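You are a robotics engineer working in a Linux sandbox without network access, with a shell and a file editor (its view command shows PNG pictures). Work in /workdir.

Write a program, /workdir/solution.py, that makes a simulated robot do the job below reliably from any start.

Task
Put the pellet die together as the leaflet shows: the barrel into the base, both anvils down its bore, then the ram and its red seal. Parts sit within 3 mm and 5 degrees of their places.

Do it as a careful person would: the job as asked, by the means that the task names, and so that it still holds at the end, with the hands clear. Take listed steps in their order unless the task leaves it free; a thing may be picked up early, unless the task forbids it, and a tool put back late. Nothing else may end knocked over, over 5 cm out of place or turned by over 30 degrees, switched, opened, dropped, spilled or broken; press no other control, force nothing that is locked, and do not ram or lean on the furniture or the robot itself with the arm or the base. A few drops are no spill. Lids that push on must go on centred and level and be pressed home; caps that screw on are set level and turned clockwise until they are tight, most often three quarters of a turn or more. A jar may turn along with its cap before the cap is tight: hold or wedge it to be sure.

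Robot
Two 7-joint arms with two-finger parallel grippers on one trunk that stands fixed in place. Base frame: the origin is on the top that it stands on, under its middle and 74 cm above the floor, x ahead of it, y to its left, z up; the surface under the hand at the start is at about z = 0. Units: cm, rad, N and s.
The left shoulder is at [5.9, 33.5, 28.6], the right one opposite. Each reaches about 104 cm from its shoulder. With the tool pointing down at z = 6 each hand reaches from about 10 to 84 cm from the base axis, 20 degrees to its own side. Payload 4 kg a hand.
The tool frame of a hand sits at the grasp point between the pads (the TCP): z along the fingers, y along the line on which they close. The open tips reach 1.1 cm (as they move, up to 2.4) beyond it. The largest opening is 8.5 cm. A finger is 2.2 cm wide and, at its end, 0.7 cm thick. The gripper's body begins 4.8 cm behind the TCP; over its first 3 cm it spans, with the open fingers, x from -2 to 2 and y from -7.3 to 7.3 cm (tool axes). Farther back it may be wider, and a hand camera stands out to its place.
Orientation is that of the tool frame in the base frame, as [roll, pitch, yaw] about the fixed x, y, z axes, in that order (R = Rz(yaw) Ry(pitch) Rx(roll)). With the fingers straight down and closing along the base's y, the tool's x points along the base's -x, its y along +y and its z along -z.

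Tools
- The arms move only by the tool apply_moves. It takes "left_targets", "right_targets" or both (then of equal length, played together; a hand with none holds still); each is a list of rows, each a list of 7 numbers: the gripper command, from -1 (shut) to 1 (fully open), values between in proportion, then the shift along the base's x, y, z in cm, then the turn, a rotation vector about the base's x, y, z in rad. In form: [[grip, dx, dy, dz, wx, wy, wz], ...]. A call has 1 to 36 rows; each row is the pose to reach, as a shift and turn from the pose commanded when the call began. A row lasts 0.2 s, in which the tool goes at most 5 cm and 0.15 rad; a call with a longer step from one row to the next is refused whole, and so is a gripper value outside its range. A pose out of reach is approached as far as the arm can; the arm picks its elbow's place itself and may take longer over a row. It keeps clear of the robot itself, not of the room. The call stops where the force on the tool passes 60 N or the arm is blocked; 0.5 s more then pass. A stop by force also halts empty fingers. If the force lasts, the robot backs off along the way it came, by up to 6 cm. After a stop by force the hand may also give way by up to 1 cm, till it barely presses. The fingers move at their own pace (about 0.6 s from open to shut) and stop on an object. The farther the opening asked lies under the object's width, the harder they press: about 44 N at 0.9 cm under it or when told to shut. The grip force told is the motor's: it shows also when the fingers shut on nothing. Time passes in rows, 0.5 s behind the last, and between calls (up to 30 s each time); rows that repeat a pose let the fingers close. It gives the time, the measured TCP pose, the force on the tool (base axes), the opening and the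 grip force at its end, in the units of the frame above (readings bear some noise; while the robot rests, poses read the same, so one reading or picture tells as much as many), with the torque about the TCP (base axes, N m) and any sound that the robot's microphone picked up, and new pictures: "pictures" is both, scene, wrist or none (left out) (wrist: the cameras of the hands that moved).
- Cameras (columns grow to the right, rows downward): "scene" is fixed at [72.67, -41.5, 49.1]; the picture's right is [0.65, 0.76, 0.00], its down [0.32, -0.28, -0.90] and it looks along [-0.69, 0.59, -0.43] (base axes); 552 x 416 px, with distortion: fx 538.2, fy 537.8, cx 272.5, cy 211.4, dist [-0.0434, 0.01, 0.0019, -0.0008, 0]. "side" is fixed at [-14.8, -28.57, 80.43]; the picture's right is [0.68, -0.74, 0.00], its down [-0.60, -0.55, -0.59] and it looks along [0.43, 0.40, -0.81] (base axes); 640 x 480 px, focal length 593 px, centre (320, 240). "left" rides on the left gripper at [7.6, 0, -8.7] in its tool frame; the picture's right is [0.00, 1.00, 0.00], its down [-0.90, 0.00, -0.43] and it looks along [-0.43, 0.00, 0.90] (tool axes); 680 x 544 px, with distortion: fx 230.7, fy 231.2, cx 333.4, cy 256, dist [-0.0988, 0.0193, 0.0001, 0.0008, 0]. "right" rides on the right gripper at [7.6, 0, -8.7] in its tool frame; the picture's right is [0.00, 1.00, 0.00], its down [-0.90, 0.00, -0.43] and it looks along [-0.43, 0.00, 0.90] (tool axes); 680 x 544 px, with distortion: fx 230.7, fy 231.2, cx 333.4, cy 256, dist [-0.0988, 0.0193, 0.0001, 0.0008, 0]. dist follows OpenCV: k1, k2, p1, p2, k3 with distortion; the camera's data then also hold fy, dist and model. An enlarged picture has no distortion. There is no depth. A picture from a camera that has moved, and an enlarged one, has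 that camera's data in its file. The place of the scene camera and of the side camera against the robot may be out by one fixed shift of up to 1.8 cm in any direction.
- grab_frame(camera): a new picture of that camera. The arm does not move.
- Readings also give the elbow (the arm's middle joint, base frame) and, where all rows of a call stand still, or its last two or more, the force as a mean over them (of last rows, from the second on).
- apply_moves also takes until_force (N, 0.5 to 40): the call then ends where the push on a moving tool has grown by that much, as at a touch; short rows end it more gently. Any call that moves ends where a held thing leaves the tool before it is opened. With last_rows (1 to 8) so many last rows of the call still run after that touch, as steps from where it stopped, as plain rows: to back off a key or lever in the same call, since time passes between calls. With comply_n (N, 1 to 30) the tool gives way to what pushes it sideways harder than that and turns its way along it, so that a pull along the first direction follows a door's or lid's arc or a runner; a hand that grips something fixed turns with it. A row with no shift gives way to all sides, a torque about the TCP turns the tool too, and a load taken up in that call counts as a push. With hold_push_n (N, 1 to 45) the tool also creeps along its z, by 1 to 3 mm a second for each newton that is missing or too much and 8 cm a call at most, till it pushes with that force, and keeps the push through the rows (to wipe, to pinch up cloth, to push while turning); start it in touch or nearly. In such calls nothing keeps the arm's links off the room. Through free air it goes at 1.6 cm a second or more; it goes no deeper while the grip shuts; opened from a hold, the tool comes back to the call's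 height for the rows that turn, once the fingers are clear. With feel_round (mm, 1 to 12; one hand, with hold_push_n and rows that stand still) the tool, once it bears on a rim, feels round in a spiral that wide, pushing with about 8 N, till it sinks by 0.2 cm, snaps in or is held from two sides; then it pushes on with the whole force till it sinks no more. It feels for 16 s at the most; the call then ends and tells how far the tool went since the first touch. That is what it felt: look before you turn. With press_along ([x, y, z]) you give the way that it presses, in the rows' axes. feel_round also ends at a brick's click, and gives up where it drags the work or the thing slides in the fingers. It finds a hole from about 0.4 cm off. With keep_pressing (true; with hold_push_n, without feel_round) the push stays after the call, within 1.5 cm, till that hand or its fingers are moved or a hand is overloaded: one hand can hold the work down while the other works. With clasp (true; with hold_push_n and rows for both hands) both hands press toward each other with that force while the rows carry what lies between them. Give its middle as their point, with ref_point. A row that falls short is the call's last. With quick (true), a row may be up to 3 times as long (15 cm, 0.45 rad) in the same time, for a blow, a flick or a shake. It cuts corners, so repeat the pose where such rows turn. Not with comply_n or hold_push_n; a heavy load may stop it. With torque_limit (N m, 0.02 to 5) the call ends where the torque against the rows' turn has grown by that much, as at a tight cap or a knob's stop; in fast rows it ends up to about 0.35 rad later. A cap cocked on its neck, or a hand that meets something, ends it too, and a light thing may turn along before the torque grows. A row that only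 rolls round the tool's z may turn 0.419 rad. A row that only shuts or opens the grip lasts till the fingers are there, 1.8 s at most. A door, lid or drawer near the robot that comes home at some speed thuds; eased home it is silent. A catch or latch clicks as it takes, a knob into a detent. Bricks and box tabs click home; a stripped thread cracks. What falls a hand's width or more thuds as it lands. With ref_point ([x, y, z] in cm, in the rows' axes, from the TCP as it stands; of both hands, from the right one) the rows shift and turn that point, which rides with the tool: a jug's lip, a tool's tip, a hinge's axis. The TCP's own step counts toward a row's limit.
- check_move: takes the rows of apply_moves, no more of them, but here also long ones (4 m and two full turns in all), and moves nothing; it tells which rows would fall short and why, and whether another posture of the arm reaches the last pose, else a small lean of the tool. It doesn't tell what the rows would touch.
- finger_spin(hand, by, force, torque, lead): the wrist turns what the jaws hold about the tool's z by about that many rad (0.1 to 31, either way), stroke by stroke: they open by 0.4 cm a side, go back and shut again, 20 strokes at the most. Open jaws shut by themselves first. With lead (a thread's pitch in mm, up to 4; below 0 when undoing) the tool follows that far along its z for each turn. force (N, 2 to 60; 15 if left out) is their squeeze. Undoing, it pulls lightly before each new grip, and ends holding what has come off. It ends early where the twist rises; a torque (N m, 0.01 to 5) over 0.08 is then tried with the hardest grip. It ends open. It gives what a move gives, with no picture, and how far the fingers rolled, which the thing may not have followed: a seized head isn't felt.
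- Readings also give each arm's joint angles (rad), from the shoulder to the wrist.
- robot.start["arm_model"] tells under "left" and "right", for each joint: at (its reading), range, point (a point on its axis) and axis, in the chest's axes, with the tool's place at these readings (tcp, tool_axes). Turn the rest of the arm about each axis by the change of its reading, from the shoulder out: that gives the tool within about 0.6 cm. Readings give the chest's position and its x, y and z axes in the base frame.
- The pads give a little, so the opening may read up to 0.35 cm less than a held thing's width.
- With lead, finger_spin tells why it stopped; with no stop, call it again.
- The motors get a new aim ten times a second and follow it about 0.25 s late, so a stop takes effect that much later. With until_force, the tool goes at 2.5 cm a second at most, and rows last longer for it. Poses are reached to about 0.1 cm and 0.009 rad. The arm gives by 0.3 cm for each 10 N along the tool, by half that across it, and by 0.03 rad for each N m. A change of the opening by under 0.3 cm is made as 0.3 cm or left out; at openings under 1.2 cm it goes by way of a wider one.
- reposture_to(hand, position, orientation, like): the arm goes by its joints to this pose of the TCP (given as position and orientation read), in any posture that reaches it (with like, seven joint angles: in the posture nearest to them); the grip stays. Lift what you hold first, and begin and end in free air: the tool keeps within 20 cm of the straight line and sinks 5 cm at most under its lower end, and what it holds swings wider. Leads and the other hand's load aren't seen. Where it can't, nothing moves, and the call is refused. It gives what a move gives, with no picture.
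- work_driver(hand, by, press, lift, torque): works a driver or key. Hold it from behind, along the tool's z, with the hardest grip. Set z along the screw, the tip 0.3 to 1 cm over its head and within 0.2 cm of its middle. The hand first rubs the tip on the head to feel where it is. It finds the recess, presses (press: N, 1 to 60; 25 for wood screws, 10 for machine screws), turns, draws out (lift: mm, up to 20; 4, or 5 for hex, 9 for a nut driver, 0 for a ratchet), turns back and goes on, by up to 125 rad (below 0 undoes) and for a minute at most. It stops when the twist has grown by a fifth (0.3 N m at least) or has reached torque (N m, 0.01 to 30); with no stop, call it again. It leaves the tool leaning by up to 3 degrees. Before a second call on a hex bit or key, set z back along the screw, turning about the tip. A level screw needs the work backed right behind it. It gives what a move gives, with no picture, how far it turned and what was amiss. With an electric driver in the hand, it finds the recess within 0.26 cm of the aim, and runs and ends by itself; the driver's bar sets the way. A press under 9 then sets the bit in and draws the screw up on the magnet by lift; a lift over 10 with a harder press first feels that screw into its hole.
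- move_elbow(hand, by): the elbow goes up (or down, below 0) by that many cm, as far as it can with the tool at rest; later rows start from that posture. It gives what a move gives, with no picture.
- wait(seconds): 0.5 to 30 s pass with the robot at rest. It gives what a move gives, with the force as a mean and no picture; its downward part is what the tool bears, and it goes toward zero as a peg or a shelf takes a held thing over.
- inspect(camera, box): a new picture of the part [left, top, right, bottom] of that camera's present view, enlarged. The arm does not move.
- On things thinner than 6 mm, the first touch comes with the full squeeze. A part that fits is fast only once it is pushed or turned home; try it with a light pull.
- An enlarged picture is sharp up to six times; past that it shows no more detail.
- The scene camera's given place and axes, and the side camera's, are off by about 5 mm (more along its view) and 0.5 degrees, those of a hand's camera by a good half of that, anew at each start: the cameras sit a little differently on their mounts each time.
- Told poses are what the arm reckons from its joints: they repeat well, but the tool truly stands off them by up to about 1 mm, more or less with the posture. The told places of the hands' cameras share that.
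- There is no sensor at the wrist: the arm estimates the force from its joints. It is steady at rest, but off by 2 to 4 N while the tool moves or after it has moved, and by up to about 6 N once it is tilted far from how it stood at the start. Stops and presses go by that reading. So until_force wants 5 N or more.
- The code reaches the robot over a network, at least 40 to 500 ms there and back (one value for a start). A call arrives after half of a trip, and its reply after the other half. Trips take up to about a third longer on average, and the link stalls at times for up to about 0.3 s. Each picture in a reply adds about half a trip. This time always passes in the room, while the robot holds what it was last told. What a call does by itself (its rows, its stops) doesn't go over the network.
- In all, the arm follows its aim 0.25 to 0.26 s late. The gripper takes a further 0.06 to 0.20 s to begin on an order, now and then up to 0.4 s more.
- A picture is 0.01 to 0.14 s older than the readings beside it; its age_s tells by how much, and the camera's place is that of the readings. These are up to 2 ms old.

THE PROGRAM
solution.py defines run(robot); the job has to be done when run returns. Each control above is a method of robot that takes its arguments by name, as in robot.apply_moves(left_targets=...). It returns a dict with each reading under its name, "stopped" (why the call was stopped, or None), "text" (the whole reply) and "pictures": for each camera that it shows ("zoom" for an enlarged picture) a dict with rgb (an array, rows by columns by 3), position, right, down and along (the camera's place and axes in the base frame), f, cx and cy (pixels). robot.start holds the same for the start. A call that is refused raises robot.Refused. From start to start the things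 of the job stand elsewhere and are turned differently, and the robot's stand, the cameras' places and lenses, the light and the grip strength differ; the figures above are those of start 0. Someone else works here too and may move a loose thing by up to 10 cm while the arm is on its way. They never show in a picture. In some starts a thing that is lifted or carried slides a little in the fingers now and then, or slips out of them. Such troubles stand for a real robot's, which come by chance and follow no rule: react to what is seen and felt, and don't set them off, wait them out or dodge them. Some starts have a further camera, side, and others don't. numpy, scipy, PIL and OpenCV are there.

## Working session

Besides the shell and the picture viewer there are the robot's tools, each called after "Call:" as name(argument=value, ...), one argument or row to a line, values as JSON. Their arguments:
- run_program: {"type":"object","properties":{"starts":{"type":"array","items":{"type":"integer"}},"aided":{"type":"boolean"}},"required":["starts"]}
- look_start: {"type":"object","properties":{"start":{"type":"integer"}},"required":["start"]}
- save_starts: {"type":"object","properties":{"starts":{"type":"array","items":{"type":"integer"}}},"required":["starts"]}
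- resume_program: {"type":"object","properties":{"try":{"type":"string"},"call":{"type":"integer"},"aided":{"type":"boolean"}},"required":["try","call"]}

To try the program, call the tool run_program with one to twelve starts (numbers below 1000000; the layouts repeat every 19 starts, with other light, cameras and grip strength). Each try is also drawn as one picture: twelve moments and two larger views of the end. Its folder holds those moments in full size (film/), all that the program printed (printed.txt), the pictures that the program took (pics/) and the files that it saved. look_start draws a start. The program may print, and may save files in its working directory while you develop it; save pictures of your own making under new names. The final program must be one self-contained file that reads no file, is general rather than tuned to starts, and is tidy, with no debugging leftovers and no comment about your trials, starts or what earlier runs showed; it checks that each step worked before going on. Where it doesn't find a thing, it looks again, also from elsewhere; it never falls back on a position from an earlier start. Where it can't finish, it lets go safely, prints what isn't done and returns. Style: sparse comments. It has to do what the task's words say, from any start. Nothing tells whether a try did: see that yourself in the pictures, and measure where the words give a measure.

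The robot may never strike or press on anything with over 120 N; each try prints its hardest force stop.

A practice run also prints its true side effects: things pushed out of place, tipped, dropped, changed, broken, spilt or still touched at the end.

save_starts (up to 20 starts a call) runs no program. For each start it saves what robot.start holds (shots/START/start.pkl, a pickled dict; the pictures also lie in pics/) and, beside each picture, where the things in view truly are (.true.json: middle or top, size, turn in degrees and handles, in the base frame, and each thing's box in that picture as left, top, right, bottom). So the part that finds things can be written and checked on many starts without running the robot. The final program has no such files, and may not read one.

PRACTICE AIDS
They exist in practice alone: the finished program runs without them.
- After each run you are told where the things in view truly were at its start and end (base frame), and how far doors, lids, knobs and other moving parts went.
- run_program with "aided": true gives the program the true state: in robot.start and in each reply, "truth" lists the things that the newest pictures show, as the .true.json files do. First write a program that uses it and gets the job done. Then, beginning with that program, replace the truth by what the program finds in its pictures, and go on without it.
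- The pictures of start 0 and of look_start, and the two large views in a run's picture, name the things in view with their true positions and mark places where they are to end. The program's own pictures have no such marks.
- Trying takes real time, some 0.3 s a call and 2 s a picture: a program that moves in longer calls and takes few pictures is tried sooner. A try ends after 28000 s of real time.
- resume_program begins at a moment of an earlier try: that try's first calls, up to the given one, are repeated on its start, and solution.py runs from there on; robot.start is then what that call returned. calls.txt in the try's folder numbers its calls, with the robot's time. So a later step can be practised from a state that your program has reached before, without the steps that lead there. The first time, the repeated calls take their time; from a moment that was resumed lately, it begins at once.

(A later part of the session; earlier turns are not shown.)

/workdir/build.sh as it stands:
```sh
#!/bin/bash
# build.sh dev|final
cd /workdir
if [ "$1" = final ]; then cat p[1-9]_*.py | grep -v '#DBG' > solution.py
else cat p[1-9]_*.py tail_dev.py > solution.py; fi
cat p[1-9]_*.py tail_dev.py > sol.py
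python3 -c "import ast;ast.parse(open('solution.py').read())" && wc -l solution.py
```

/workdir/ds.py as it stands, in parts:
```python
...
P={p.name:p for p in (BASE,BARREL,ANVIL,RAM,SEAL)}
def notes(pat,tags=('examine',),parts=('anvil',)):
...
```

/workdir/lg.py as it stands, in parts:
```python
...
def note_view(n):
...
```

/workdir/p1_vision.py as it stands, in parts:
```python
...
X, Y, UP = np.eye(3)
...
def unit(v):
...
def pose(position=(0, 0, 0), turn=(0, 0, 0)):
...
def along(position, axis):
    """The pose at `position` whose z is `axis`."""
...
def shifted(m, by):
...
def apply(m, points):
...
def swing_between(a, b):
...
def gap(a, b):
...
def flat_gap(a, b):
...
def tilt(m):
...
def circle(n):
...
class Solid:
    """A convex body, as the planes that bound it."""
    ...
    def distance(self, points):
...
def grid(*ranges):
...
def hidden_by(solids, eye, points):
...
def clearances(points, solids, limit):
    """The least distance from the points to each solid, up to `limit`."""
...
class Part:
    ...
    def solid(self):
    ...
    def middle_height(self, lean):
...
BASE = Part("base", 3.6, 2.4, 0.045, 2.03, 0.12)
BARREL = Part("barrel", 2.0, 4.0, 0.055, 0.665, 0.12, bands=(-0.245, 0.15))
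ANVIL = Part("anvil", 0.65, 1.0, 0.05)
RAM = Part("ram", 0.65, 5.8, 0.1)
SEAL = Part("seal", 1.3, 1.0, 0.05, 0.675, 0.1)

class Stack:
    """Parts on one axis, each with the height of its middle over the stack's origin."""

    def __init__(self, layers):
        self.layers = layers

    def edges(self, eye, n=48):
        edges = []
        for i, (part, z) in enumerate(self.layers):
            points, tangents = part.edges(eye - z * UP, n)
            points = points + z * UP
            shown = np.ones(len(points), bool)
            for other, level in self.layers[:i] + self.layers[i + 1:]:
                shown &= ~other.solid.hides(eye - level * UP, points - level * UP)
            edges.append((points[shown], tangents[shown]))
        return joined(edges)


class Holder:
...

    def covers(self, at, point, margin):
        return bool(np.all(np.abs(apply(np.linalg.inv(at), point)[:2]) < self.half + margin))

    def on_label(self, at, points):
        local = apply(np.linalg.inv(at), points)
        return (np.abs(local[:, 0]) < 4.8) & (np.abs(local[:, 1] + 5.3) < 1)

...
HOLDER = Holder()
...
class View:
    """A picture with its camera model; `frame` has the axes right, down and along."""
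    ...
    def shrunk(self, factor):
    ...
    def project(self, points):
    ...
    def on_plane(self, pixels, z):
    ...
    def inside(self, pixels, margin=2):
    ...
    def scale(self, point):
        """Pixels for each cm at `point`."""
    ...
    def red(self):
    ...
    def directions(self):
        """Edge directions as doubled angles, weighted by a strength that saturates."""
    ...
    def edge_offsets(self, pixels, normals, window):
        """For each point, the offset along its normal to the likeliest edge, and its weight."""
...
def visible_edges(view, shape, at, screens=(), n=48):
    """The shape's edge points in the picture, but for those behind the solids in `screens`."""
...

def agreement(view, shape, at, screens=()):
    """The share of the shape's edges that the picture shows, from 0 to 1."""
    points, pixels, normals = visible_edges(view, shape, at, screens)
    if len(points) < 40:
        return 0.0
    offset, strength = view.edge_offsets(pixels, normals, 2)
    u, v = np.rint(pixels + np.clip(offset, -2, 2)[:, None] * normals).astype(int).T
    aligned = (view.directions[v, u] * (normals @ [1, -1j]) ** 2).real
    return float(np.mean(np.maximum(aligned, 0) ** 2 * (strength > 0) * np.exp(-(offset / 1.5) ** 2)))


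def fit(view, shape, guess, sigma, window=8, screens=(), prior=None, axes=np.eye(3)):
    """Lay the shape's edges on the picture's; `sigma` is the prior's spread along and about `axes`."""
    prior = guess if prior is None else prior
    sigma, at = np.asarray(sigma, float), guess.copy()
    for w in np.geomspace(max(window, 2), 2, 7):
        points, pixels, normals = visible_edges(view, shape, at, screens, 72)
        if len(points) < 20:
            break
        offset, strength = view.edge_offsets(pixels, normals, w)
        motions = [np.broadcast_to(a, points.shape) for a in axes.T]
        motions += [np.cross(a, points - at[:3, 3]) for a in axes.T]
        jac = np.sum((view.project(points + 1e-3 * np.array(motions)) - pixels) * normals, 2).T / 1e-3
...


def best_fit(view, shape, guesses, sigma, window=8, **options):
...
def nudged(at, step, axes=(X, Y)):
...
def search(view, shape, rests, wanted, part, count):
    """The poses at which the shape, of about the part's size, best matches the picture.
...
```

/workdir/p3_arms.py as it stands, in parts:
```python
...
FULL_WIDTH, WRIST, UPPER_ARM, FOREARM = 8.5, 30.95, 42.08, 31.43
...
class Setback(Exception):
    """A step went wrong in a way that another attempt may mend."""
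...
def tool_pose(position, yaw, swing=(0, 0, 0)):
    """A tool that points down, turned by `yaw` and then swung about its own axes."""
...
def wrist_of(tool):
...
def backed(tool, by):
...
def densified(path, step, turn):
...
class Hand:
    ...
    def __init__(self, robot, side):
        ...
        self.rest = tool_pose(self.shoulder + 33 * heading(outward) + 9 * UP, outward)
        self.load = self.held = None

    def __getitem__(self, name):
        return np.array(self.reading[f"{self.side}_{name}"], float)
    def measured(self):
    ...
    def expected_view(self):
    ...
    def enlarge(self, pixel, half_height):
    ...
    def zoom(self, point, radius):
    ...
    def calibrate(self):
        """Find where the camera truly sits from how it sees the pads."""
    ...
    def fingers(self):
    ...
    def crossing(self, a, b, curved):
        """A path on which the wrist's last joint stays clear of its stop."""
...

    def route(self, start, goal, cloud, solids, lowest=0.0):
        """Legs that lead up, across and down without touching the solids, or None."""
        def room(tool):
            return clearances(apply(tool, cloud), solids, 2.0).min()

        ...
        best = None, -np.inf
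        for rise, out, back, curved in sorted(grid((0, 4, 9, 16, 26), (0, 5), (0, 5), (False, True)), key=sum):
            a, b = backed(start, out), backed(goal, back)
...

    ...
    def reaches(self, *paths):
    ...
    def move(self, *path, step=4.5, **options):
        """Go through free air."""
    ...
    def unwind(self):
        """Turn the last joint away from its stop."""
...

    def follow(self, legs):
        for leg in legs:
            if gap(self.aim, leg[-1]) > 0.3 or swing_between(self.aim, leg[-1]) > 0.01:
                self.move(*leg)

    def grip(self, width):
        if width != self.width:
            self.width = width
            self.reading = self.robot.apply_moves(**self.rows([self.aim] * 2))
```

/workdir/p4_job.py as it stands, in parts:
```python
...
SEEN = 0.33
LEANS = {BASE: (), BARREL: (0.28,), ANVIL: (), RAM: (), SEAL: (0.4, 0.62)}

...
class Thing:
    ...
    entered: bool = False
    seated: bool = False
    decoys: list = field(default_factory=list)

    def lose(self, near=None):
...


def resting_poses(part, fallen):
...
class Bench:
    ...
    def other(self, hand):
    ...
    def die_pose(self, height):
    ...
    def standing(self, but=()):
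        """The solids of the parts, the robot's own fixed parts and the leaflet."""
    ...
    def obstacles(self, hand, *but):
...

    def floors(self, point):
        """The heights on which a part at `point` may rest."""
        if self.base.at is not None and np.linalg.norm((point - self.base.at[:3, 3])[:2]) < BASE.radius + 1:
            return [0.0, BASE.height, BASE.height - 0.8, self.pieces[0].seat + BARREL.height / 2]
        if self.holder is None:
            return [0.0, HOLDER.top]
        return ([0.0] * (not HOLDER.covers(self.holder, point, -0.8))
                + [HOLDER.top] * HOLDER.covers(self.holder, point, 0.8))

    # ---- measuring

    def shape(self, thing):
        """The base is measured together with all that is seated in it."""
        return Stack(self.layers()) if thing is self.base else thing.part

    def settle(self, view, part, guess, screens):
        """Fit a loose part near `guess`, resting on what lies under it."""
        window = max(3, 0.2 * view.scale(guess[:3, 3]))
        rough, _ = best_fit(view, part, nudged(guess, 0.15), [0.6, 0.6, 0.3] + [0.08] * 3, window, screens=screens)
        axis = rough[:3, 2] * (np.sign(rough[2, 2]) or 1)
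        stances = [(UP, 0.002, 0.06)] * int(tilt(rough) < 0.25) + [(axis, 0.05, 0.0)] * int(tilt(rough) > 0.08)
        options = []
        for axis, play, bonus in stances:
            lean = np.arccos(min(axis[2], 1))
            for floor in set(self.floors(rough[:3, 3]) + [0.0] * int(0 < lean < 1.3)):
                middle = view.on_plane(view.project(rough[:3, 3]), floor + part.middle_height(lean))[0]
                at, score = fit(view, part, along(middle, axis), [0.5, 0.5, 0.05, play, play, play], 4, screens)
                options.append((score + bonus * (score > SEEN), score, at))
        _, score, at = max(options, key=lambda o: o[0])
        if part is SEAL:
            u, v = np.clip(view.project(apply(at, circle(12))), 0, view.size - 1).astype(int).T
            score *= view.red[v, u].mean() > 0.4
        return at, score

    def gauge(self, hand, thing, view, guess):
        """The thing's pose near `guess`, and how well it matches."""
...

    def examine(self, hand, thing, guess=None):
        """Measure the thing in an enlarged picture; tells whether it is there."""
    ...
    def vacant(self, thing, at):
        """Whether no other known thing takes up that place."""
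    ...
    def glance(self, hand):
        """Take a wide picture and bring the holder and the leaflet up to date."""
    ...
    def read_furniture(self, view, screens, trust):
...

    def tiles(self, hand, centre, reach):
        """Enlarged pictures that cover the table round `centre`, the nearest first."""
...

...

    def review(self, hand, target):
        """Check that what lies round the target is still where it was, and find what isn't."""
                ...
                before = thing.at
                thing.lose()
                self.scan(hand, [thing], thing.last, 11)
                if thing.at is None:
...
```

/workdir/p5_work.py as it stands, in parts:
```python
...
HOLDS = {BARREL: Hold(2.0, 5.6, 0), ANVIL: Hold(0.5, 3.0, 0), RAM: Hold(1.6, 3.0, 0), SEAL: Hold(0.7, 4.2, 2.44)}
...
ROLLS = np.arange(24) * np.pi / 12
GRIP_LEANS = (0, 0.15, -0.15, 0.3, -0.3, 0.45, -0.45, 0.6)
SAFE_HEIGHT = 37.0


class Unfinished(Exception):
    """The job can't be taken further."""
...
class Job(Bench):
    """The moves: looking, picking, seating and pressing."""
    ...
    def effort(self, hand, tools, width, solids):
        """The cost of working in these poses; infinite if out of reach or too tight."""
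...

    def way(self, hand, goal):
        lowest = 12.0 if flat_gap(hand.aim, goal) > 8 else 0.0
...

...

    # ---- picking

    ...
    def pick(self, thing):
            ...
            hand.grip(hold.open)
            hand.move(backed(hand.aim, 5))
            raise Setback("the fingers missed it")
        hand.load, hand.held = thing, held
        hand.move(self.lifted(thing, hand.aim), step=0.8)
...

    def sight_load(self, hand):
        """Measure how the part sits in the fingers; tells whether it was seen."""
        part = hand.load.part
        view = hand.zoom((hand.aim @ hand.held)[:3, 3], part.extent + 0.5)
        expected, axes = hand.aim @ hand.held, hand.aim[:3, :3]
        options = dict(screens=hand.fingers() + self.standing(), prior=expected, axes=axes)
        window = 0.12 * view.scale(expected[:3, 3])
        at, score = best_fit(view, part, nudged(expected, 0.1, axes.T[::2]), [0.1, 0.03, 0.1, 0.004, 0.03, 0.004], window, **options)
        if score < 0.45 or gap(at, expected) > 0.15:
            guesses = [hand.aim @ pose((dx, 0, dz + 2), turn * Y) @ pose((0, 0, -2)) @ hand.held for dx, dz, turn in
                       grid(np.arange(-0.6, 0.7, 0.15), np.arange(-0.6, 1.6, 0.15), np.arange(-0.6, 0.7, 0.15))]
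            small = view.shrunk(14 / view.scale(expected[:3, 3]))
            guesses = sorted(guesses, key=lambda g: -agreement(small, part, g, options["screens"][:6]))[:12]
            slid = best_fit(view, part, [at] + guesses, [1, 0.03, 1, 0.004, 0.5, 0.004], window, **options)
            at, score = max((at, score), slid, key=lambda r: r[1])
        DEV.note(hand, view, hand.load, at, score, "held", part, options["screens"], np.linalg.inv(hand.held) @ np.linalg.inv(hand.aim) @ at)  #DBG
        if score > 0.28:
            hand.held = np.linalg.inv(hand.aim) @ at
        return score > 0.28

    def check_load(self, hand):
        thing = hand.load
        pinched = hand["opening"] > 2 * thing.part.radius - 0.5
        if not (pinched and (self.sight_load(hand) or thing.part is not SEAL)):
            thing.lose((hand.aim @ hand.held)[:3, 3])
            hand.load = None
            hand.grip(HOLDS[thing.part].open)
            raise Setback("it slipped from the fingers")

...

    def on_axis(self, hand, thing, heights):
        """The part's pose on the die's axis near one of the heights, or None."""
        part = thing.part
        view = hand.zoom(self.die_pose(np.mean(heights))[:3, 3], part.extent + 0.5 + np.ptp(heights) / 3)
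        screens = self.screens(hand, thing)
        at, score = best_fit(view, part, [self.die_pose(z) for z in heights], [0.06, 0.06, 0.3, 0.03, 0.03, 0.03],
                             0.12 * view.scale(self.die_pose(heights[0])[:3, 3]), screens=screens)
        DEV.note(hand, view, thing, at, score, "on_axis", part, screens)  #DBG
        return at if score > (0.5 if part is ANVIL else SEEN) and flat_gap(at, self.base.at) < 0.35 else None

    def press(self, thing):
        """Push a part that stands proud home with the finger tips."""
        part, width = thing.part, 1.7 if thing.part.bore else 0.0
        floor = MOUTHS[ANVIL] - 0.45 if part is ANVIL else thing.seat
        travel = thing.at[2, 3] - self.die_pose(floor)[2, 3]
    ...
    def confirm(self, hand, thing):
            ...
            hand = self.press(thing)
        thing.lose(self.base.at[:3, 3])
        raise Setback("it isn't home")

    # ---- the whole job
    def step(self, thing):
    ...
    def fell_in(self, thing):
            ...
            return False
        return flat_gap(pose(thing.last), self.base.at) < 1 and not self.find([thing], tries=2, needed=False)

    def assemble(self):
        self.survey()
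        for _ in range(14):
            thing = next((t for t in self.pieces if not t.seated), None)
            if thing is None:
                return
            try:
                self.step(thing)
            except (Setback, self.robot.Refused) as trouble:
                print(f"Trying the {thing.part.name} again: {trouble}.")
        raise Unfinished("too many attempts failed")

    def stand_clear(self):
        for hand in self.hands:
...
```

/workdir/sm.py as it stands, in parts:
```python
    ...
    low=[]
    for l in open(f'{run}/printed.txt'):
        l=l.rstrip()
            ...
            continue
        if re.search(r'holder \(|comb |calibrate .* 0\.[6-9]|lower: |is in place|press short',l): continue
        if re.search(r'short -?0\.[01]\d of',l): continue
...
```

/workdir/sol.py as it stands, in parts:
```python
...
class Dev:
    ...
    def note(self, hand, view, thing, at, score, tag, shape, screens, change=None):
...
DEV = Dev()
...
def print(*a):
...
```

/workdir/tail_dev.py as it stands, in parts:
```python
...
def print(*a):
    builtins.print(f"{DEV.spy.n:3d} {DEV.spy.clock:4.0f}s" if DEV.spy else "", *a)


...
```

```bash
cd /workdir && cat > ed.py <<'EOF'
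def sub(path, old, new):
    s = open(path).read()
    assert s.count(old) == 1, (path, old[:80], s.count(old))
    open(path, 'w').write(s.replace(old, new))
def between(path, start, end, new):
    s = open(path).read()
    assert s.count(start) == 1, (path, start, s.count(start))
    a = s.index(start); b = s.index(end, a + 1) if end else len(s)
    open(path, 'w').write(s[:a] + new + s[b:])
EOF
cp -r /workdir/p?_*.py /tmp/ && python3 - <<'EOF'
from ed import *
sub('p1_vision.py', '''class Stack:
''', '''class Squeezed:
    """A soft part pressed oval, to `width` along the direction `across`."""

    def __init__(self, part, across, width):
        self.part, loss, sideways = part, max(0, 1 - width / (2 * part.radius)), np.cross(across, UP)
        self.stretch = np.eye(3) - loss * np.outer(across, across) + 0.3 * loss * np.outer(sideways, sideways)

    def edges(self, eye, n=48):
        return tuple(a @ self.stretch for a in self.part.edges(eye, n))


class Stack:
''')
between('p1_vision.py', '    def covers(self, at, point, margin):', '    def on_label', '''    def outside(self, at, point):
        """How far the point lies beyond the plate's rim."""
        return np.max(np.abs(apply(np.linalg.inv(at), point)[:2]) - self.half)

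''')
between('p1_vision.py', 'def agreement(', 'def fit(', '''def agreement(view, shape, at, screens=(), all_round=False):
    """The share of the shape's edges that the picture shows; with `all_round`, a side that lacks spoils it."""
    points, pixels, normals = visible_edges(view, shape, at, screens)
    if len(points) < 40:
        return 0.0
    offset, strength = view.edge_offsets(pixels, normals, 2)
    u, v = np.rint(pixels + np.clip(offset, -2, 2)[:, None] * normals).astype(int).T
    aligned = (view.directions[v, u] * (normals @ [1, -1j]) ** 2).real
    shown = np.maximum(aligned, 0) ** 2 * (strength > 0) * np.exp(-(offset / 1.5) ** 2)
    outward = normals * np.sign(np.sum(normals * (pixels - view.project(at[:3, 3])), 1))[:, None]
    sides = [outward @ side[:2] > 0.7 for side in circle(12)] * all_round
    return float(min([shown.mean()] + [0.1 + 2 * shown[side].mean() for side in sides if side.sum() > 4]))


''')

# ---------------- bench
sub('p4_job.py', '''LEANS = {''', '''SPOTS = np.array(grid(np.arange(-14, 82, 2.0), np.arange(-70, 71, 2.0), (0.6,)))
LEANS = {''')
sub('p4_job.py', '''    seated: bool = False
    decoys''', '''    seated: bool = False
    fell: bool = False
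    decoys''')
between('p4_job.py', '    def floors(self, point):', '    # ---- measuring', '''    def floors(self, point):
        """The heights on which a part at `point` may rest."""
        if self.base.at is not None and flat_gap(pose(point), self.base.at) < BASE.radius + 1:
            return [0.0, BASE.height, BASE.height - 0.8, self.pieces[0].seat + BARREL.height / 2]
        outside = HOLDER.outside(self.holder, point)
        return [0.0] * int(outside > -2.5) + [HOLDER.top] * int(outside < 1.5)

    def can_rest(self, part, at, floor):
        outside = HOLDER.outside(self.holder, at[:3, 3])
        if 0.08 < tilt(at) < 1.3:
            return floor == 0 and abs(outside) < part.radius + 0.5
        return outside < 0.5 if floor == HOLDER.top else outside > 0.7 * part.radius - 0.4

''')
between('p4_job.py', '    def settle(self', '    def gauge(', '''    def settle(self, view, part, guess, screens):
        """Fit a loose part near `guess`, resting on what lies under it."""
        window = max(3, 0.2 * view.scale(guess[:3, 3]))
        rough, _ = best_fit(view, part, nudged(guess, 0.15), [0.6, 0.6, 0.3] + [0.08] * 3, window, screens=screens)
        half = rough[:3, 2] * (np.sign(rough[2, 2]) or 1) * part.height / 2
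        face = view.project(rough[:3, 3] + half)
        stances = [(part.height / 2 * UP, 0.002, 0.06)] * int(tilt(rough) < 0.8) + [(half, 0.05, 0)] * int(tilt(rough) > 0.08)
        options = []
        for (half, play, bonus), floor in grid(stances, self.floors(rough[:3, 3])):
            start = along((0, 0, 0), unit(half))
            start[:3, 3] = view.on_plane(face, floor + part.middle_height(tilt(start)) + half[2])[0] - half
            at, _ = fit(view, part, start, [0.5, 0.5, 0.05, play, play, play], 0.6 * window + 1.5, screens)
            score = agreement(view, part, at, screens, all_round=True)
            options.append((score + bonus * (score > SEEN) + 0.12 * self.can_rest(part, at, floor), score, at))
        _, score, at = max(options, key=lambda o: o[0])
        u, v = np.clip(view.project(apply(at, (part.radius + 0.65) / 2 * 1.15 * circle(12))), 0, view.size - 1).astype(int).T
        return at, score * ((view.red[v, u].mean() > 0.4) == (part is SEAL))

''')
between('p4_job.py', '    def tiles(self', '    def review(', '''    def odds(self, things):
        """For each of the table's spots, how likely it is that one of the missing things lies there."""
        def around(centre, spread):
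            return np.exp(-np.linalg.norm((SPOTS - centre)[:, :2], axis=1) / spread) / spread ** 2

        odds = 0.0
        for thing in things:
            if thing.last is None:
                odds += around(self.holder[:3, 3], 14 if thing is self.base else 6)
            else:
                odds += around(thing.last, 5) + 0.1 * around(thing.last, 15) + 0.1 * around(self.holder[:3, 3], 7)
        return odds * np.all([solid.distance(SPOTS) > 0 for solid in self.standing()], 0)

    def tiles(self, hand, odds):
        """Enlarged pictures of the likeliest spots in view, whose odds then fall."""
        wide = hand.expected_view()
        pixels, ranges = wide.project(SPOTS), np.linalg.norm(SPOTS - wide.eye, axis=1)
        shown = wide.inside(pixels) & (ranges < 60) & ~hidden_by(self.screens(hand, HOLDER), wide.eye, SPOTS - 0.4 * UP)
        least = 0.02 * odds.sum()
        for _ in range(8):
            best = np.argsort(-odds * shown)[:150]
            halves = np.clip([wide.size[1] / 42 * wide.scale(p) for p in SPOTS[best]], wide.size[1] / 12, wide.size[1] / 3)
            apart = np.max(np.abs(pixels[best, None] - pixels) * wide.size[1] / wide.size, 2)
            covers = (apart < 0.88 * halves[:, None]) & shown
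            i = np.argmax(covers @ odds)
            if covers[i] @ odds <= least:
                return
            odds[covers[i]] *= 0.08
            yield hand.enlarge(pixels[best[i]], halves[i])

    def comb(self, hand, view, thing, fallen):
        """Search one picture for the thing."""
        part, screens = thing.part, self.screens(hand, thing, HOLDER, *self.pieces * (thing is self.base))
        if part is not RAM:
            screens.append(HOLDER.solids(self.holder)[1])

        def wanted(points):
            large = part.radius * view.f[0] > 9 * np.linalg.norm(points - view.eye, axis=1)
            doubts = sum((np.linalg.norm(points - decoy, axis=1) < 1.2 for decoy in thing.decoys), 0)
            doubts = doubts + fallen * (1 + (part is ANVIL) * HOLDER.on_label(self.holder, points))
            return large & (doubts < 2) & ~hidden_by(screens, view.eye, points + 0.3 * UP)

        if part is SEAL and not view.red.any():
            return False
        guesses = search(view, self.shape(thing), resting_poses(part, fallen), wanted, part, 6)
        fits = [self.gauge(hand, thing, view, guess) for guess in guesses]
        tried = []
        for at, score in sorted(fits, key=lambda f: -f[1]):
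            if score > SEEN - 0.03 and len(tried) < 2 and self.vacant(thing, at) and all(gap(at, t) > 1 for t in tried):
                print(f"    comb {part.name} {at[:3, 3].round(1)} {score:.2f} fallen {fallen}")  #DBG
                if self.examine(hand, thing, at):
                    return True
                tried.append(at)
        return False

    def scan(self, hand, things, odds, fallen=False):
        """Search from where the hand is for the things whose places aren't known: standing, then lying."""
        views = itertools.tee(itertools.chain([self.glance(hand)], self.tiles(hand, odds)))
        socket = pose(apply(self.holder, HOLDER.socket + (HOLDER.top + RAM.height / 2) * UP))
        for thing in things:
            if thing.part is RAM and thing.at is None and flat_gap(socket, hand.aim) < 25:
                self.examine(hand, thing, socket)
        for lying in (False, True):
            for view in views[lying]:
                sought = [t for t in things if t.at is None and not (lying and (t is self.base or not (t.fell or fallen)))]
                for thing in sorted(sought, key=lambda t: -t.part.radius):
                    self.comb(hand, view, thing, lying)
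                if all(t.at is not None for t in sought):
                    break

''')
sub('p4_job.py', "self.scan(hand, [thing], thing.last, 11)", "self.scan(hand, [thing], self.odds([thing]))")

# ---------------- job
between('p5_work.py', '    def way(self', '    # ---- picking', '''    def way(self, hand, goal, onward=()):
        """Legs to the goal that are clear of the room and that the arm can go through, or None."""
        lowest = 12.0 if flat_gap(hand.aim, goal) > 8 else 0.0
        legs = hand.route(goal, self.obstacles(hand), lowest)
        if not legs: print("  no route")  #DBG
        return legs if legs and hand.reaches(*legs, onward or [goal]) else None

    def park(self, hand):
        while gap(hand.aim, hand.rest) > 3:
            if legs := self.way(hand, hand.rest):
                return hand.follow(legs)
            if not hand.retrace(self.obstacles(hand)):
                return hand.reposture(self.obstacles(hand))

    def first_open(self, options):
        """The cheapest of the (cost, hand, poses, ...) options whose poses the arm can go through, and the way there."""
        options = sorted((o for o in options if o[0] < np.inf), key=lambda o: o[0])
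        for fresh in (False, True):
            refused = []
            for option in options:
                _, hand, poses, *_ = option
                if len(refused) >= 20 or any(h is hand and swing_between(p, poses[0]) < 0.3
                                             and abs(tilt(p) - tilt(poses[0])) < 0.1 for h, p in refused):
                    continue
                self.park(self.other(hand))
                if fresh and not hand.retrace(self.obstacles(hand)) and not hand.load:
                    self.park(hand)
                onward = [m for a, b in zip(poses, poses[1:]) for m in hand.crossing(a, b, gap(a, b) > 10)[::-2][::-1]]
                if legs := self.way(hand, poses[0], onward):
                    return option, legs
                refused.append((hand, poses[0]))
        return None, None

    def visit(self, spot, distance, across=None, odds=None):
        """Bring a hand's camera over the spot, its picture's width along `across` if given."""
        near = np.linalg.norm(SPOTS - spot, axis=1) < 11
        weights = np.ones(near.sum()) if odds is None else odds[near]
        screens, options = self.standing(), []
        for hand in [h for h in self.hands if h.load] or self.hands:
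            solids = self.obstacles(hand)
            for yaw, lean in grid(ROLLS[::2], (0, 0.25, -0.25, 0.5, -0.5)):
                tool = tool_pose((0, 0, 0), yaw, lean * Y)
                tool[:3, 3] = spot - distance * tool[:3, 2] - apply(tool, hand.mount[:3, 3])
                if self.leaflet is None:
                    tool = backed(tool, max(0, SAFE_HEIGHT - 3 - tool[2, 3]) / -tool[2, 2])
                hidden = hidden_by(screens, apply(tool, hand.mount[:3, 3]), SPOTS[near]) @ weights / (weights.sum() + 1e-12)
                cost = self.effort(hand, [tool], FULL_WIDTH, solids) + 3 * lean ** 2 + 8 * hidden
                cost += gap(hand.aim, tool) / 40 + 0.1 * swing_between(hand.aim, tool) + max(0, 8 - wrist_of(tool)[0]) / 6
                options.append((cost + (0 if across is None else 2 * (tool[:3, 0] @ across) ** 2), hand, [tool]))
        option, legs = self.first_open(options)
        if option is None:
            return None
        option[1].follow(legs)
        return option[1]

    # ---- finding

    def survey(self):
        for name, picture in self.robot.start["pictures"].items():
            self.read_furniture(View(picture), (), 2 * (name in ("left", "right")))
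        for hand in self.hands:
            hand.move(shifted(hand.aim, max(0, SAFE_HEIGHT - hand.aim[2, 3]) * UP))
            hand.calibrate()
            hand.unwind()
            self.glance(hand)
        for spot in grid((22, 50), (0, 30, -30), (0,)):
            if self.holder is None and (hand := self.visit(np.array(spot, float), 45)):
                self.glance(hand)
        if self.holder is None:
            raise Unfinished("the parts holder wasn't found")
        if hand := self.visit(self.holder[:3, 3], 38, self.holder[:3, 0]):
            self.scan(hand, [self.base, *self.pieces], self.odds(self.pieces))
        for side in (1, -1):
            spot = apply(self.holder, (-10, 10 * side, 0))
            if self.leaflet_rank < 4.6 and (hand := self.visit(spot, 42, self.holder[:3, 1])):
                self.glance(hand)
        self.find([self.base])
        self.find(self.pieces, looks=3, needed=False)

    def find(self, things, looks=16, needed=True):
        """Look at one place after another, the likeliest first, for those that aren't known."""
        missing = [t for t in things if t.at is None]
        odds = self.odds(missing) if missing else None
        for i in range(looks):
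            if all(t.at is not None for t in missing):
                break
            if i == looks // 2 and needed:
                missing[0].decoys.clear()
                odds = np.sqrt(odds * self.odds(missing))
            best = np.argsort(-odds)[:300]
            discs = np.linalg.norm(SPOTS[best, None] - SPOTS, axis=2) < 11
            disc = discs[np.argmax(discs @ odds)]
            spot = odds[disc] @ SPOTS[disc] / odds[disc].sum()
            print(f"  look {i} at {spot.round(0)} for {[t.part.name for t in missing if t.at is None]}")  #DBG
            if hand := self.visit(spot, 32, odds=odds):
                self.scan(hand, missing, odds, fallen=i > 3)
            odds[disc] *= 0.6
        lacking = [t.part.name for t in missing if t.at is None]
        if lacking and needed:
            raise Unfinished(f"the {lacking[0]} wasn't found")
        return not lacking

    def track_die(self, hand):
        if not self.examine(hand, self.base):
            self.base.lose()
            self.scan(hand, [self.base], self.odds([self.base]))
            raise Setback("the die isn't where it was")

''')
sub('p5_work.py', 'self.find([thing], tries=2, needed=False)', 'self.find([thing], looks=2, needed=False)')
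sub('p5_work.py', '''            thing.lose()
            raise Setback("no grip reaches it")''', '''            thing.decoys.append(thing.at[:3, 3])
            thing.lose()
            raise Setback("no grip reaches it")''')
sub('p5_work.py', '''            hand.move(backed(hand.aim, 5))
            raise Setback("the fingers missed it")''', '''            hand.move(backed(hand.aim, 5))
            thing.fell = True
            raise Setback("the fingers missed it")''')
sub('p5_work.py', '''            hand.load = None
            hand.grip(HOLDS[thing.part].open)
            raise Setback("it slipped''', '''            hand.load, thing.fell = None, True
            hand.grip(HOLDS[thing.part].open)
            raise Setback("it slipped''')
sub('p5_work.py', '''        thing.lose(self.base.at[:3, 3])
        raise Setback("it isn't home")''', '''        thing.lose(self.base.at[:3, 3])
        thing.fell = True
        raise Setback("it isn't home")''')
between('p5_work.py', '    def sight_load(self, hand):', '    def check_load', '''    def sight_load(self, hand):
        """Measure how the part sits in the fingers; tells whether it was seen."""
        part = hand.load.part
        view = hand.zoom((hand.aim @ hand.held)[:3, 3], part.extent + 0.5)
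        shape = Squeezed(part, hand.held[1, :3], hand["opening"] + 0.02) if part is SEAL else part
        expected, axes = hand.aim @ hand.held, hand.aim[:3, :3]
        options = dict(screens=hand.fingers() + self.standing(), prior=expected, axes=axes)
        window = 0.12 * view.scale(expected[:3, 3])
        at, score = best_fit(view, shape, nudged(expected, 0.1, axes.T[::2]), [0.1, 0.03, 0.1, 0.004, 0.03, 0.004],
                             window, **options)
        if score < 0.45 or gap(at, expected) > 0.15:
            guesses = [hand.aim @ pose((dx, 0, dz + 2), turn * Y) @ pose((0, 0, -2)) @ hand.held for dx, dz, turn in
                       grid(np.arange(-0.6, 0.7, 0.15), np.arange(-0.6, 2.0, 0.15), np.arange(-0.6, 0.7, 0.15))]
            small = view.shrunk(14 / view.scale(expected[:3, 3]))
            guesses = sorted(guesses, key=lambda g: -agreement(small, shape, g, options["screens"][:6]))[:12]
            slid, slid_score = best_fit(view, shape, [at] + guesses, [1, 0.03, 1, 0.004, 0.5, 0.004], window, **options)
            if slid_score > score + 0.08 * min(gap(slid, at), 1):
                at, score = slid, slid_score
        DEV.note(hand, view, hand.load, at, score, "held", shape, options["screens"], np.linalg.inv(hand.held) @ np.linalg.inv(hand.aim) @ at)  #DBG
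        if score > 0.28:
            hand.held = np.linalg.inv(hand.aim) @ at
        return score > 0.28

''')
between('p5_work.py', '    def on_axis(self', '    def press(', '''    def on_axis(self, hand, thing, heights):
        """The part's pose on the die's axis near one of the heights, or None."""
        part = thing.part
        view = hand.zoom(self.die_pose(np.mean(heights))[:3, 3], part.extent + 0.5 + np.ptp(heights) / 3)
        screens, window = self.screens(hand, thing), 0.12 * view.scale(self.die_pose(heights[0])[:3, 3])
        guesses = [self.die_pose(z) for z in heights]
        at, score = best_fit(view, part, guesses, [0.06, 0.06, 0.3, 0.03, 0.03, 0.03], window, screens=screens)
        if score < 0.6 and part is not ANVIL:
            cocked = [shifted(g, 0.1 * d) @ pose(turn=0.15 * np.cross(UP, d)) for g in (at, guesses[-1]) for d in circle(8)]
            at, score = best_fit(view, part, [at] + cocked, [0.15, 0.15, 0.3, 0.1, 0.1, 0.1], window, screens=screens)
        DEV.note(hand, view, thing, at, score, "on_axis", part, screens)  #DBG
        return at if score > (0.5 if part is ANVIL else SEEN) and flat_gap(at, self.base.at) < 0.45 else None

''')
between('p5_work.py', '    def assemble(self):', '    def stand_clear', '''    def assemble(self):
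        self.survey()
        while thing := next((t for t in self.pieces if not t.seated), None):
            thing.attempts += 1
            if thing.attempts > ATTEMPTS:
                raise Unfinished(f"the {thing.part.name} failed too often")
            try:
                self.step(thing)
            except (Setback, self.robot.Refused) as trouble:
                print(f"Trying the {thing.part.name} again: {trouble}.")

''')
sub('p5_work.py', 'SAFE_HEIGHT = 37.0\n', 'SAFE_HEIGHT = 37.0\nATTEMPTS = 12\n')
sub('p4_job.py', '    fell: bool = False\n', '    fell: bool = False\n    attempts: int = 0\n')

# ---------------- arms
sub('p3_arms.py', '''    def route(self, start, goal, cloud, solids, lowest=0.0):
        """Legs that lead up, across and down without touching the solids, or None."""
''', '''    def route(self, goal, solids, lowest=0.0):
        """Legs that lead up, across and down without touching the solids, or None."""
        start, cloud = self.aim, self.cloud()

''')
sub('p3_arms.py', "grid((0, 4, 9, 16, 26), (0, 5), (0, 5), (False, True))", "grid((0, 4, 9, 16, 26), (0, 5, 11), (0, 5, 11), (False, True))")
sub('p3_arms.py', '''    def follow(self, legs):
        for leg in legs:
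            if gap(self.aim, leg[-1]) > 0.3 or swing_between(self.aim, leg[-1]) > 0.01:
                self.move(*leg)
''', '''    def follow(self, legs):
        self.trail = legs[0][-1:]
        for i, leg in enumerate(legs):
            if gap(self.aim, leg[-1]) > 0.3 or swing_between(self.aim, leg[-1]) > 0.01:
                self.move(*leg)
            self.trail += leg * (i > 0)

    def retrace(self, solids):
        """Go back along the last way as far as that is still free; tells whether the hand moved."""
        trail, self.trail = self.trail[::-1], []
        trail = list(itertools.dropwhile(lambda m: m[2, 3] < self.aim[2, 3] - 0.5, trail))
        path = list(itertools.takewhile(lambda m: clearances(apply(m, self.cloud()), solids, 1).min() > 0.05,
                                        densified([self.aim] + trail, 1.5, 0.1)))
        if path:
            print("  retrace", len(path))  #DBG
            self.move(*path)
        return bool(path)

    def reposture(self, solids):
        """Rise clear of the table and go to the rest by the joints."""
        rise = densified([self.aim, shifted(self.aim, max(0, self.rest[2, 3] - self.aim[2, 3]) * UP)], 2, 1)
        self.play(itertools.takewhile(lambda m: clearances(apply(m, self.cloud()), solids, 1).min() > 0.05, rise), 3)
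        if self.measured()[2, 3] < 22:
            raise Setback(f"the {self.side} arm finds no way out")
        print("  reposture")  #DBG
        self.reading = self.robot.reposture_to(hand=self.side, position=self.rest[:3, 3].tolist(),
                                               orientation=Rotation.from_matrix(self.rest[:3, :3]).as_euler("xyz").tolist())
        self.aim = self.measured()
''')
sub('p3_arms.py', "        self.load = self.held = None\n", "        self.load = self.held = None\n        self.trail = []\n")
EOF
./build.sh dev && cat > t.py <<'EOF'
from ds import *
import pickle
class R: pass
r=R(); r.start=pickle.load(open('shots/0/start.pkl','rb')); r.Refused=Exception
# re-run settle on the logged pictures, starting from the logged (sometimes wrong) result
bad=0;tot=0
for run in sorted(glob.glob('runs/01[34]*')):
    hs=re.findall(r'holder \(([-\d.]+),([-\d.]+),([-\d]+)\)',open(run+'/printed.txt').read()); h=np.median(np.array(hs,float),0)
    job=Job(r); job.holder=pose((h[0],h[1],0),np.radians(h[2])*UP)
    for n in notes(run,parts=('anvil','barrel','seal','ram')):
        if n['err'] is None or n['score']<0.2: continue
        true=n['at'][:3,3]-n['err']; near=np.linalg.norm(n['err'][:2])<1.3
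        at,sc=job.settle(lg.note_view(n),P[n['part']],n['at'],[Solid(c) for c in n['screens']])
        e=at[:3,3]-true; tot+=1
        if (near and (np.abs(e).max()>0.3 or sc<0.45)) or (not near and sc>0.3): print(run[5:],n['k'],n['part'],'near' if near else 'FALSE',round(n['score'],2),'->',round(sc,2),e.round(2),round(np.degrees(tilt(at))),n['ttilt'])
print(tot)
EOF
python3 t.py
```

```text
1741 solution.py
 013_start1 4 anvil near 0.5 -> 0.63 [ 0.05  0.05 -0.8 ] 0 0
 014_start17 4 anvil near 0.44 -> 0.42 [-0.03  0.01 -0.  ] 0 0
 014_start6 17 anvil near 0.24 -> 0.16 [ 0.04 -1.12 -0.  ] 0 0
 014_start6 22 anvil near 0.29 -> 0.17 [ 0.13  0.87 -0.  ] 0 0
 266
```

```bash
cd /workdir && python3 - <<'EOF'
from ed import *
sub('p4_job.py','0.12 * self.can_rest','0.25 * self.can_rest')
sub('tail_dev.py','''    builtins.print(f"{DEV.spy.n:3d} {DEV.spy.clock:4.0f}s" if DEV.spy else "", *a)
''','''    head = f"{DEV.spy.n:3d} {DEV.spy.clock:4.0f}s" if DEV.spy else ""
    if DEV.spy:
        with open("log.txt", "a") as f: builtins.print(head, *a, file=f)
    if not DEV.spy or str(a[0]).startswith(("Trying", "Stopped", "Trace", "real", "The hands", "DROP")): builtins.print(head, str(a[0])[-400:] if str(a[0]).startswith("Trace") else str(a[0])[:90], *a[1:])
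''')
sub('sm.py',"open(f'{run}/printed.txt')","open(f'{run}/log.txt')")
sub('sm.py',r"holder \(|comb ",r"holder |comb ")
sub('ds.py',"open(run+'/printed.txt')","open((glob.glob(run+'/log.txt')+[run+'/printed.txt'])[0])")
EOF
./build.sh dev
```

```text
1744 solution.py
```

Call:
run_program(
  starts=[5,7,12,17,8,9,10,11],
  aided=true,
)

```text
start 5: the program ran to its end; ended at 325 s after 179 calls; force stops 0; side effects: none; picture: runs/015_start5/film.png
truly, at the start (base frame, cm): die base middle [17.7, 22.4, 1.2], turned -133.0 degrees; die barrel middle [26.7, -8.2, 2.8], turned 133.0 degrees; die anvil middle [18.9, -11.0, 1.3], turned 38.0 degrees; die anvil middle [8.1, -17.1, 0.5], turned -170.0 degrees; die ram middle [22.1, -15.0, 3.7], turned -100.0 degrees; ram seal middle [23.5, 4.9, 0.5], turned 63.0 degrees; label tape roll middle [64.0, 69.0, 1.0], turned -90.0 degrees; pellet die leaflet middle [43.8, 25.7, 13.3], turned -83.0 degrees; die parts holder middle [20.7, -8.7, 1.2], turned -100.0 degrees
truly, at the end (base frame, cm): die base middle [17.7, 22.4, 1.2], turned -132.0 degrees; die barrel middle [17.0, 23.1, 3.6], turned 159.0 degrees; die anvil middle [17.0, 23.1, 2.1], turned -51.0 degrees; die anvil middle [17.0, 23.1, 3.1], turned 126.0 degrees; die ram middle [17.0, 23.1, 6.5], turned -88.0 degrees; ram seal middle [17.0, 23.2, 6.1], turned 76.0 degrees; pellet die leaflet middle [43.8, 25.7, 13.3], turned -83.0 degrees
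110  196s Trying the ram again: the right arm stopped short: stopped in row 5 (right hand): the held
111  198s Trying the ram again: it slipped from the fingers.
179  325s real 529 s, cpu 43 s

start 7: the program ran to its end; ended at 862 s after 480 calls; force stops 0; side effects: none; picture: runs/015_start7/film.png
truly, at the start (base frame, cm): die base middle [14.0, 20.9, 1.2], turned -21.0 degrees; die barrel middle [11.4, 4.8, 2.5], turned -78.0 degrees; die anvil middle [9.9, -0.8, 1.3], turned 134.0 degrees; die anvil middle [10.3, -8.7, 1.3], turned 178.0 degrees; die ram middle [17.5, -11.5, 3.7], turned -90.0 degrees; ram seal middle [17.1, -16.2, 0.5], turned -148.0 degrees; pellet die leaflet middle [37.3, 21.0, 13.3], turned -76.0 degrees; die parts holder middle [15.0, -5.5, 1.2], turned -90.0 degrees; label tape roll middle [59.0, 69.0, 1.0], turned -90.0 degrees
truly, at the end (base frame, cm): die base middle [14.0, 20.9, 1.2], turned -21.0 degrees; die barrel middle [13.6, 19.9, 3.6], turned -78.0 degrees; die anvil middle [13.6, 19.9, 2.1], turned 146.0 degrees; die anvil middle [13.9, 15.7, 0.5], turned -162.0 degrees; die ram middle [17.5, -11.5, 3.7], turned -90.0 degrees; ram seal middle [17.1, -16.2, 0.5], turned -148.0 degrees; pellet die leaflet middle [37.3, 21.0, 13.3], turned -76.0 degrees
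101  140s Trying the anvil again: the right arm stopped short: stopped in row 11 (right hand): the h
102  141s Trying the anvil again: it slipped from the fingers.
108  146s Trying the anvil again: no grip reaches it.
113  151s Trying the anvil again: no grip reaches it.
192  327s Trying the anvil again: no grip reaches it.
198  334s Trying the anvil again: no grip reaches it.
273  479s Trying the anvil again: no grip reaches it.
279  486s Trying the anvil again: no grip reaches it.
354  626s Trying the anvil again: no grip reaches it.
360  633s Trying the anvil again: no grip reaches it.
458  816s Trying the anvil again: it isn't where it was.
476  848s Trying the anvil again: no grip reaches it.
476  848s Stopped, as the anvil failed too often. Not in place: anvil, ram, seal.
480  862s real 1332 s, cpu 377 s

start 12: the program ran to its end; ended at 245 s after 169 calls; force stops 0; side effects: none; picture: runs/015_start12/film.png
truly, at the start (base frame, cm): die base middle [6.3, -9.1, 1.2], turned 40.0 degrees; die barrel middle [7.8, 10.6, 2.5], turned 10.0 degrees; die anvil middle [23.0, 13.3, 1.3], turned 111.0 degrees; die anvil middle [28.1, 3.8, 0.5], turned -19.0 degrees; die ram middle [18.7, 13.7, 3.7], turned 42.0 degrees; ram seal middle [14.5, -0.5, 1.3], turned -115.0 degrees
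truly, at the end (base frame, cm): die base middle [6.3, -9.1, 1.2], turned 40.0 degrees; die barrel middle [6.9, -9.8, 3.6], turned 70.0 degrees; die anvil middle [6.9, -9.9, 3.1], turned 168.0 degrees; die anvil middle [6.9, -9.9, 2.1], turned 21.0 degrees; die ram middle [6.9, -9.9, 6.5], turned 59.0 degrees; ram seal middle [6.9, -9.8, 6.1], turned -99.0 degrees
169  245s real 412 s, cpu 40 s

start 17: the program ran to its end; ended at 231 s after 167 calls; force stops 0; side effects: none; picture: runs/015_start17/film.png
truly, at the start (base frame, cm): die base middle [17.0, 24.4, 1.2], turned 67.0 degrees; die barrel middle [12.4, 5.3, 2.4], turned 84.0 degrees; die anvil middle [20.5, -13.4, 1.3], turned 93.0 degrees; die anvil middle [4.2, -10.1, 0.5], turned 147.0 degrees; die ram middle [17.5, -11.6, 3.7], turned -90.0 degrees; ram seal middle [18.2, 1.3, 1.3], turned 89.0 degrees; pellet die leaflet middle [38.7, 7.4, 13.3], turned -85.0 degrees; lens wipe box middle [59.0, -31.0, 3.5], turned -97.0 degrees; label tape roll middle [59.0, 69.0, 1.0], turned -90.0 degrees; die parts holder middle [15.0, -5.6, 1.2], turned -90.0 degrees
truly, at the end (base frame, cm): die base middle [17.0, 24.5, 1.2], turned 67.0 degrees; die barrel middle [17.9, 24.1, 3.6], turned 98.0 degrees; die anvil middle [17.9, 24.1, 3.1], turned 141.0 degrees; die anvil middle [17.9, 24.1, 2.1], turned 143.0 degrees; die ram middle [17.9, 24.1, 6.5], turned -91.0 degrees; ram seal middle [17.9, 24.1, 6.1], turned 89.0 degrees
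167  231s real 434 s, cpu 44 s

start 8: the program ran to its end; ended at 239 s after 168 calls; force stops 0; side effects: none; picture: runs/015_start8/film.png
truly, at the start (base frame, cm): die base middle [23.9, 13.5, 1.2], turned 80.0 degrees; die barrel middle [27.1, -9.7, 2.5], turned -128.0 degrees; die anvil middle [13.1, -8.1, 0.5], turned 127.0 degrees; die anvil middle [14.7, -21.4, 0.5], turned -179.0 degrees; die ram middle [22.5, -16.5, 3.7], turned -90.0 degrees; ram seal middle [19.2, -21.2, 0.5], turned -1.0 degrees; pellet die leaflet middle [48.9, 2.7, 13.3], turned -77.0 degrees; die parts holder middle [20.0, -10.5, 1.2], turned -90.0 degrees; lens wipe box middle [64.0, -36.0, 3.5], turned -97.0 degrees
truly, at the end (base frame, cm): die base middle [23.9, 13.5, 1.2], turned 80.0 degrees; die barrel middle [24.9, 13.3, 3.6], turned -100.0 degrees; die anvil middle [24.9, 13.3, 2.1], turned 124.0 degrees; die anvil middle [24.9, 13.3, 3.1], turned -178.0 degrees; die ram middle [24.9, 13.3, 6.5], turned -59.0 degrees; ram seal middle [24.9, 13.3, 6.1], turned -1.0 degrees
168  239s real 393 s, cpu 37 s

start 9: the program ran to its end; ended at 233 s after 166 calls; force stops 0; side effects: none; picture: runs/015_start9/film.png
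truly, at the start (base frame, cm): die base middle [24.6, 12.8, 1.2], turned -91.0 degrees; die barrel middle [21.2, -6.4, 2.8], turned -83.0 degrees; die anvil middle [20.4, -14.1, 1.3], turned -175.0 degrees; die anvil middle [6.1, -19.3, 0.5], turned 126.0 degrees; die ram middle [23.4, -17.7, 3.7], turned -83.0 degrees; ram seal middle [15.6, -4.5, 1.3], turned 168.0 degrees; pellet die leaflet middle [47.8, 15.8, 13.3], turned -69.0 degrees; die parts holder middle [20.1, -12.1, 1.2], turned -83.0 degrees; lens wipe box middle [64.0, -36.0, 3.5], turned -97.0 degrees
truly, at the end (base frame, cm): die base middle [24.6, 12.8, 1.2], turned -91.0 degrees; die barrel middle [23.6, 12.7, 3.6], turned -83.0 degrees; die anvil middle [23.6, 12.8, 2.1], turned -172.0 degrees; die anvil middle [23.6, 12.8, 3.1], turned 146.0 degrees; die ram middle [23.6, 12.8, 6.5], turned -55.0 degrees; ram seal middle [23.6, 12.7, 6.1], turned -163.0 degrees
166  233s real 411 s, cpu 47 s

start 10: the program ran to its end; ended at 257 s after 201 calls; force stops 0; side effects: none; picture: runs/015_start10/film.png
truly, at the start (base frame, cm): die base middle [40.0, -9.2, 1.2], turned 147.0 degrees; die barrel middle [49.8, 12.6, 2.8], turned 23.0 degrees; die anvil middle [51.5, 4.5, 0.5], turned -30.0 degrees; die anvil middle [65.8, 18.1, 1.3], turned 26.0 degrees; die ram middle [59.4, 20.5, 3.7], turned 45.0 degrees; ram seal middle [58.0, 7.3, 1.3], turned -106.0 degrees; pellet die leaflet middle [25.3, 14.7, 13.3], turned 36.0 degrees; die parts holder middle [56.9, 14.5, 1.2], turned 45.0 degrees
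truly, at the end (base frame, cm): die base middle [40.0, -9.2, 1.2], turned 147.0 degrees; die barrel middle [40.6, -8.4, 3.6], turned -6.0 degrees; die anvil middle [40.6, -8.3, 3.1], turned -54.0 degrees; die anvil middle [40.5, -8.4, 2.1], turned -13.0 degrees; die ram middle [40.6, -8.4, 6.5], turned 16.0 degrees; ram seal middle [40.6, -8.4, 6.2], turned -135.0 degrees; lens wipe box middle [43.9, 63.6, 3.5], turned 38.0 degrees
149  185s Trying the seal again: it has shifted in the fingers.
160  198s Trying the seal again: it needs another grip.
201  257s real 469 s, cpu 50 s

start 11: the program ran to its end; ended at 280 s after 173 calls; force stops 0; side effects: none; picture: runs/015_start11/film.png
truly, at the start (base frame, cm): die base middle [10.4, 10.4, 1.2], turned 135.0 degrees; die barrel middle [15.5, -9.3, 2.8], turned -88.0 degrees; die anvil middle [21.9, -15.1, 0.5], turned 131.0 degrees; die anvil middle [4.8, -22.0, 0.5], turned -34.0 degrees; die ram middle [16.6, -20.7, 3.7], turned -88.0 degrees; ram seal middle [13.4, -24.5, 1.0], turned 11.0 degrees; pellet die leaflet middle [36.8, 7.6, 13.3], turned -89.0 degrees; lens wipe box middle [59.0, -41.0, 3.5], turned -97.0 degrees
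truly, at the end (base frame, cm): die base middle [10.4, 10.4, 1.2], turned 135.0 degrees; die barrel middle [11.0, 11.1, 3.6], turned -72.0 degrees; die anvil middle [11.0, 11.1, 2.1], turned -167.0 degrees; die anvil middle [11.1, 11.1, 3.1], turned -96.0 degrees; die ram middle [11.0, 11.1, 6.5], turned -89.0 degrees; ram seal middle [11.0, 11.1, 6.1], turned -21.0 degrees; lens wipe box middle [59.0, -41.0, 3.5], turned -97.0 degrees
124  185s Trying the seal again: no grip reaches it.
173  280s real 459 s, cpu 40 s
```

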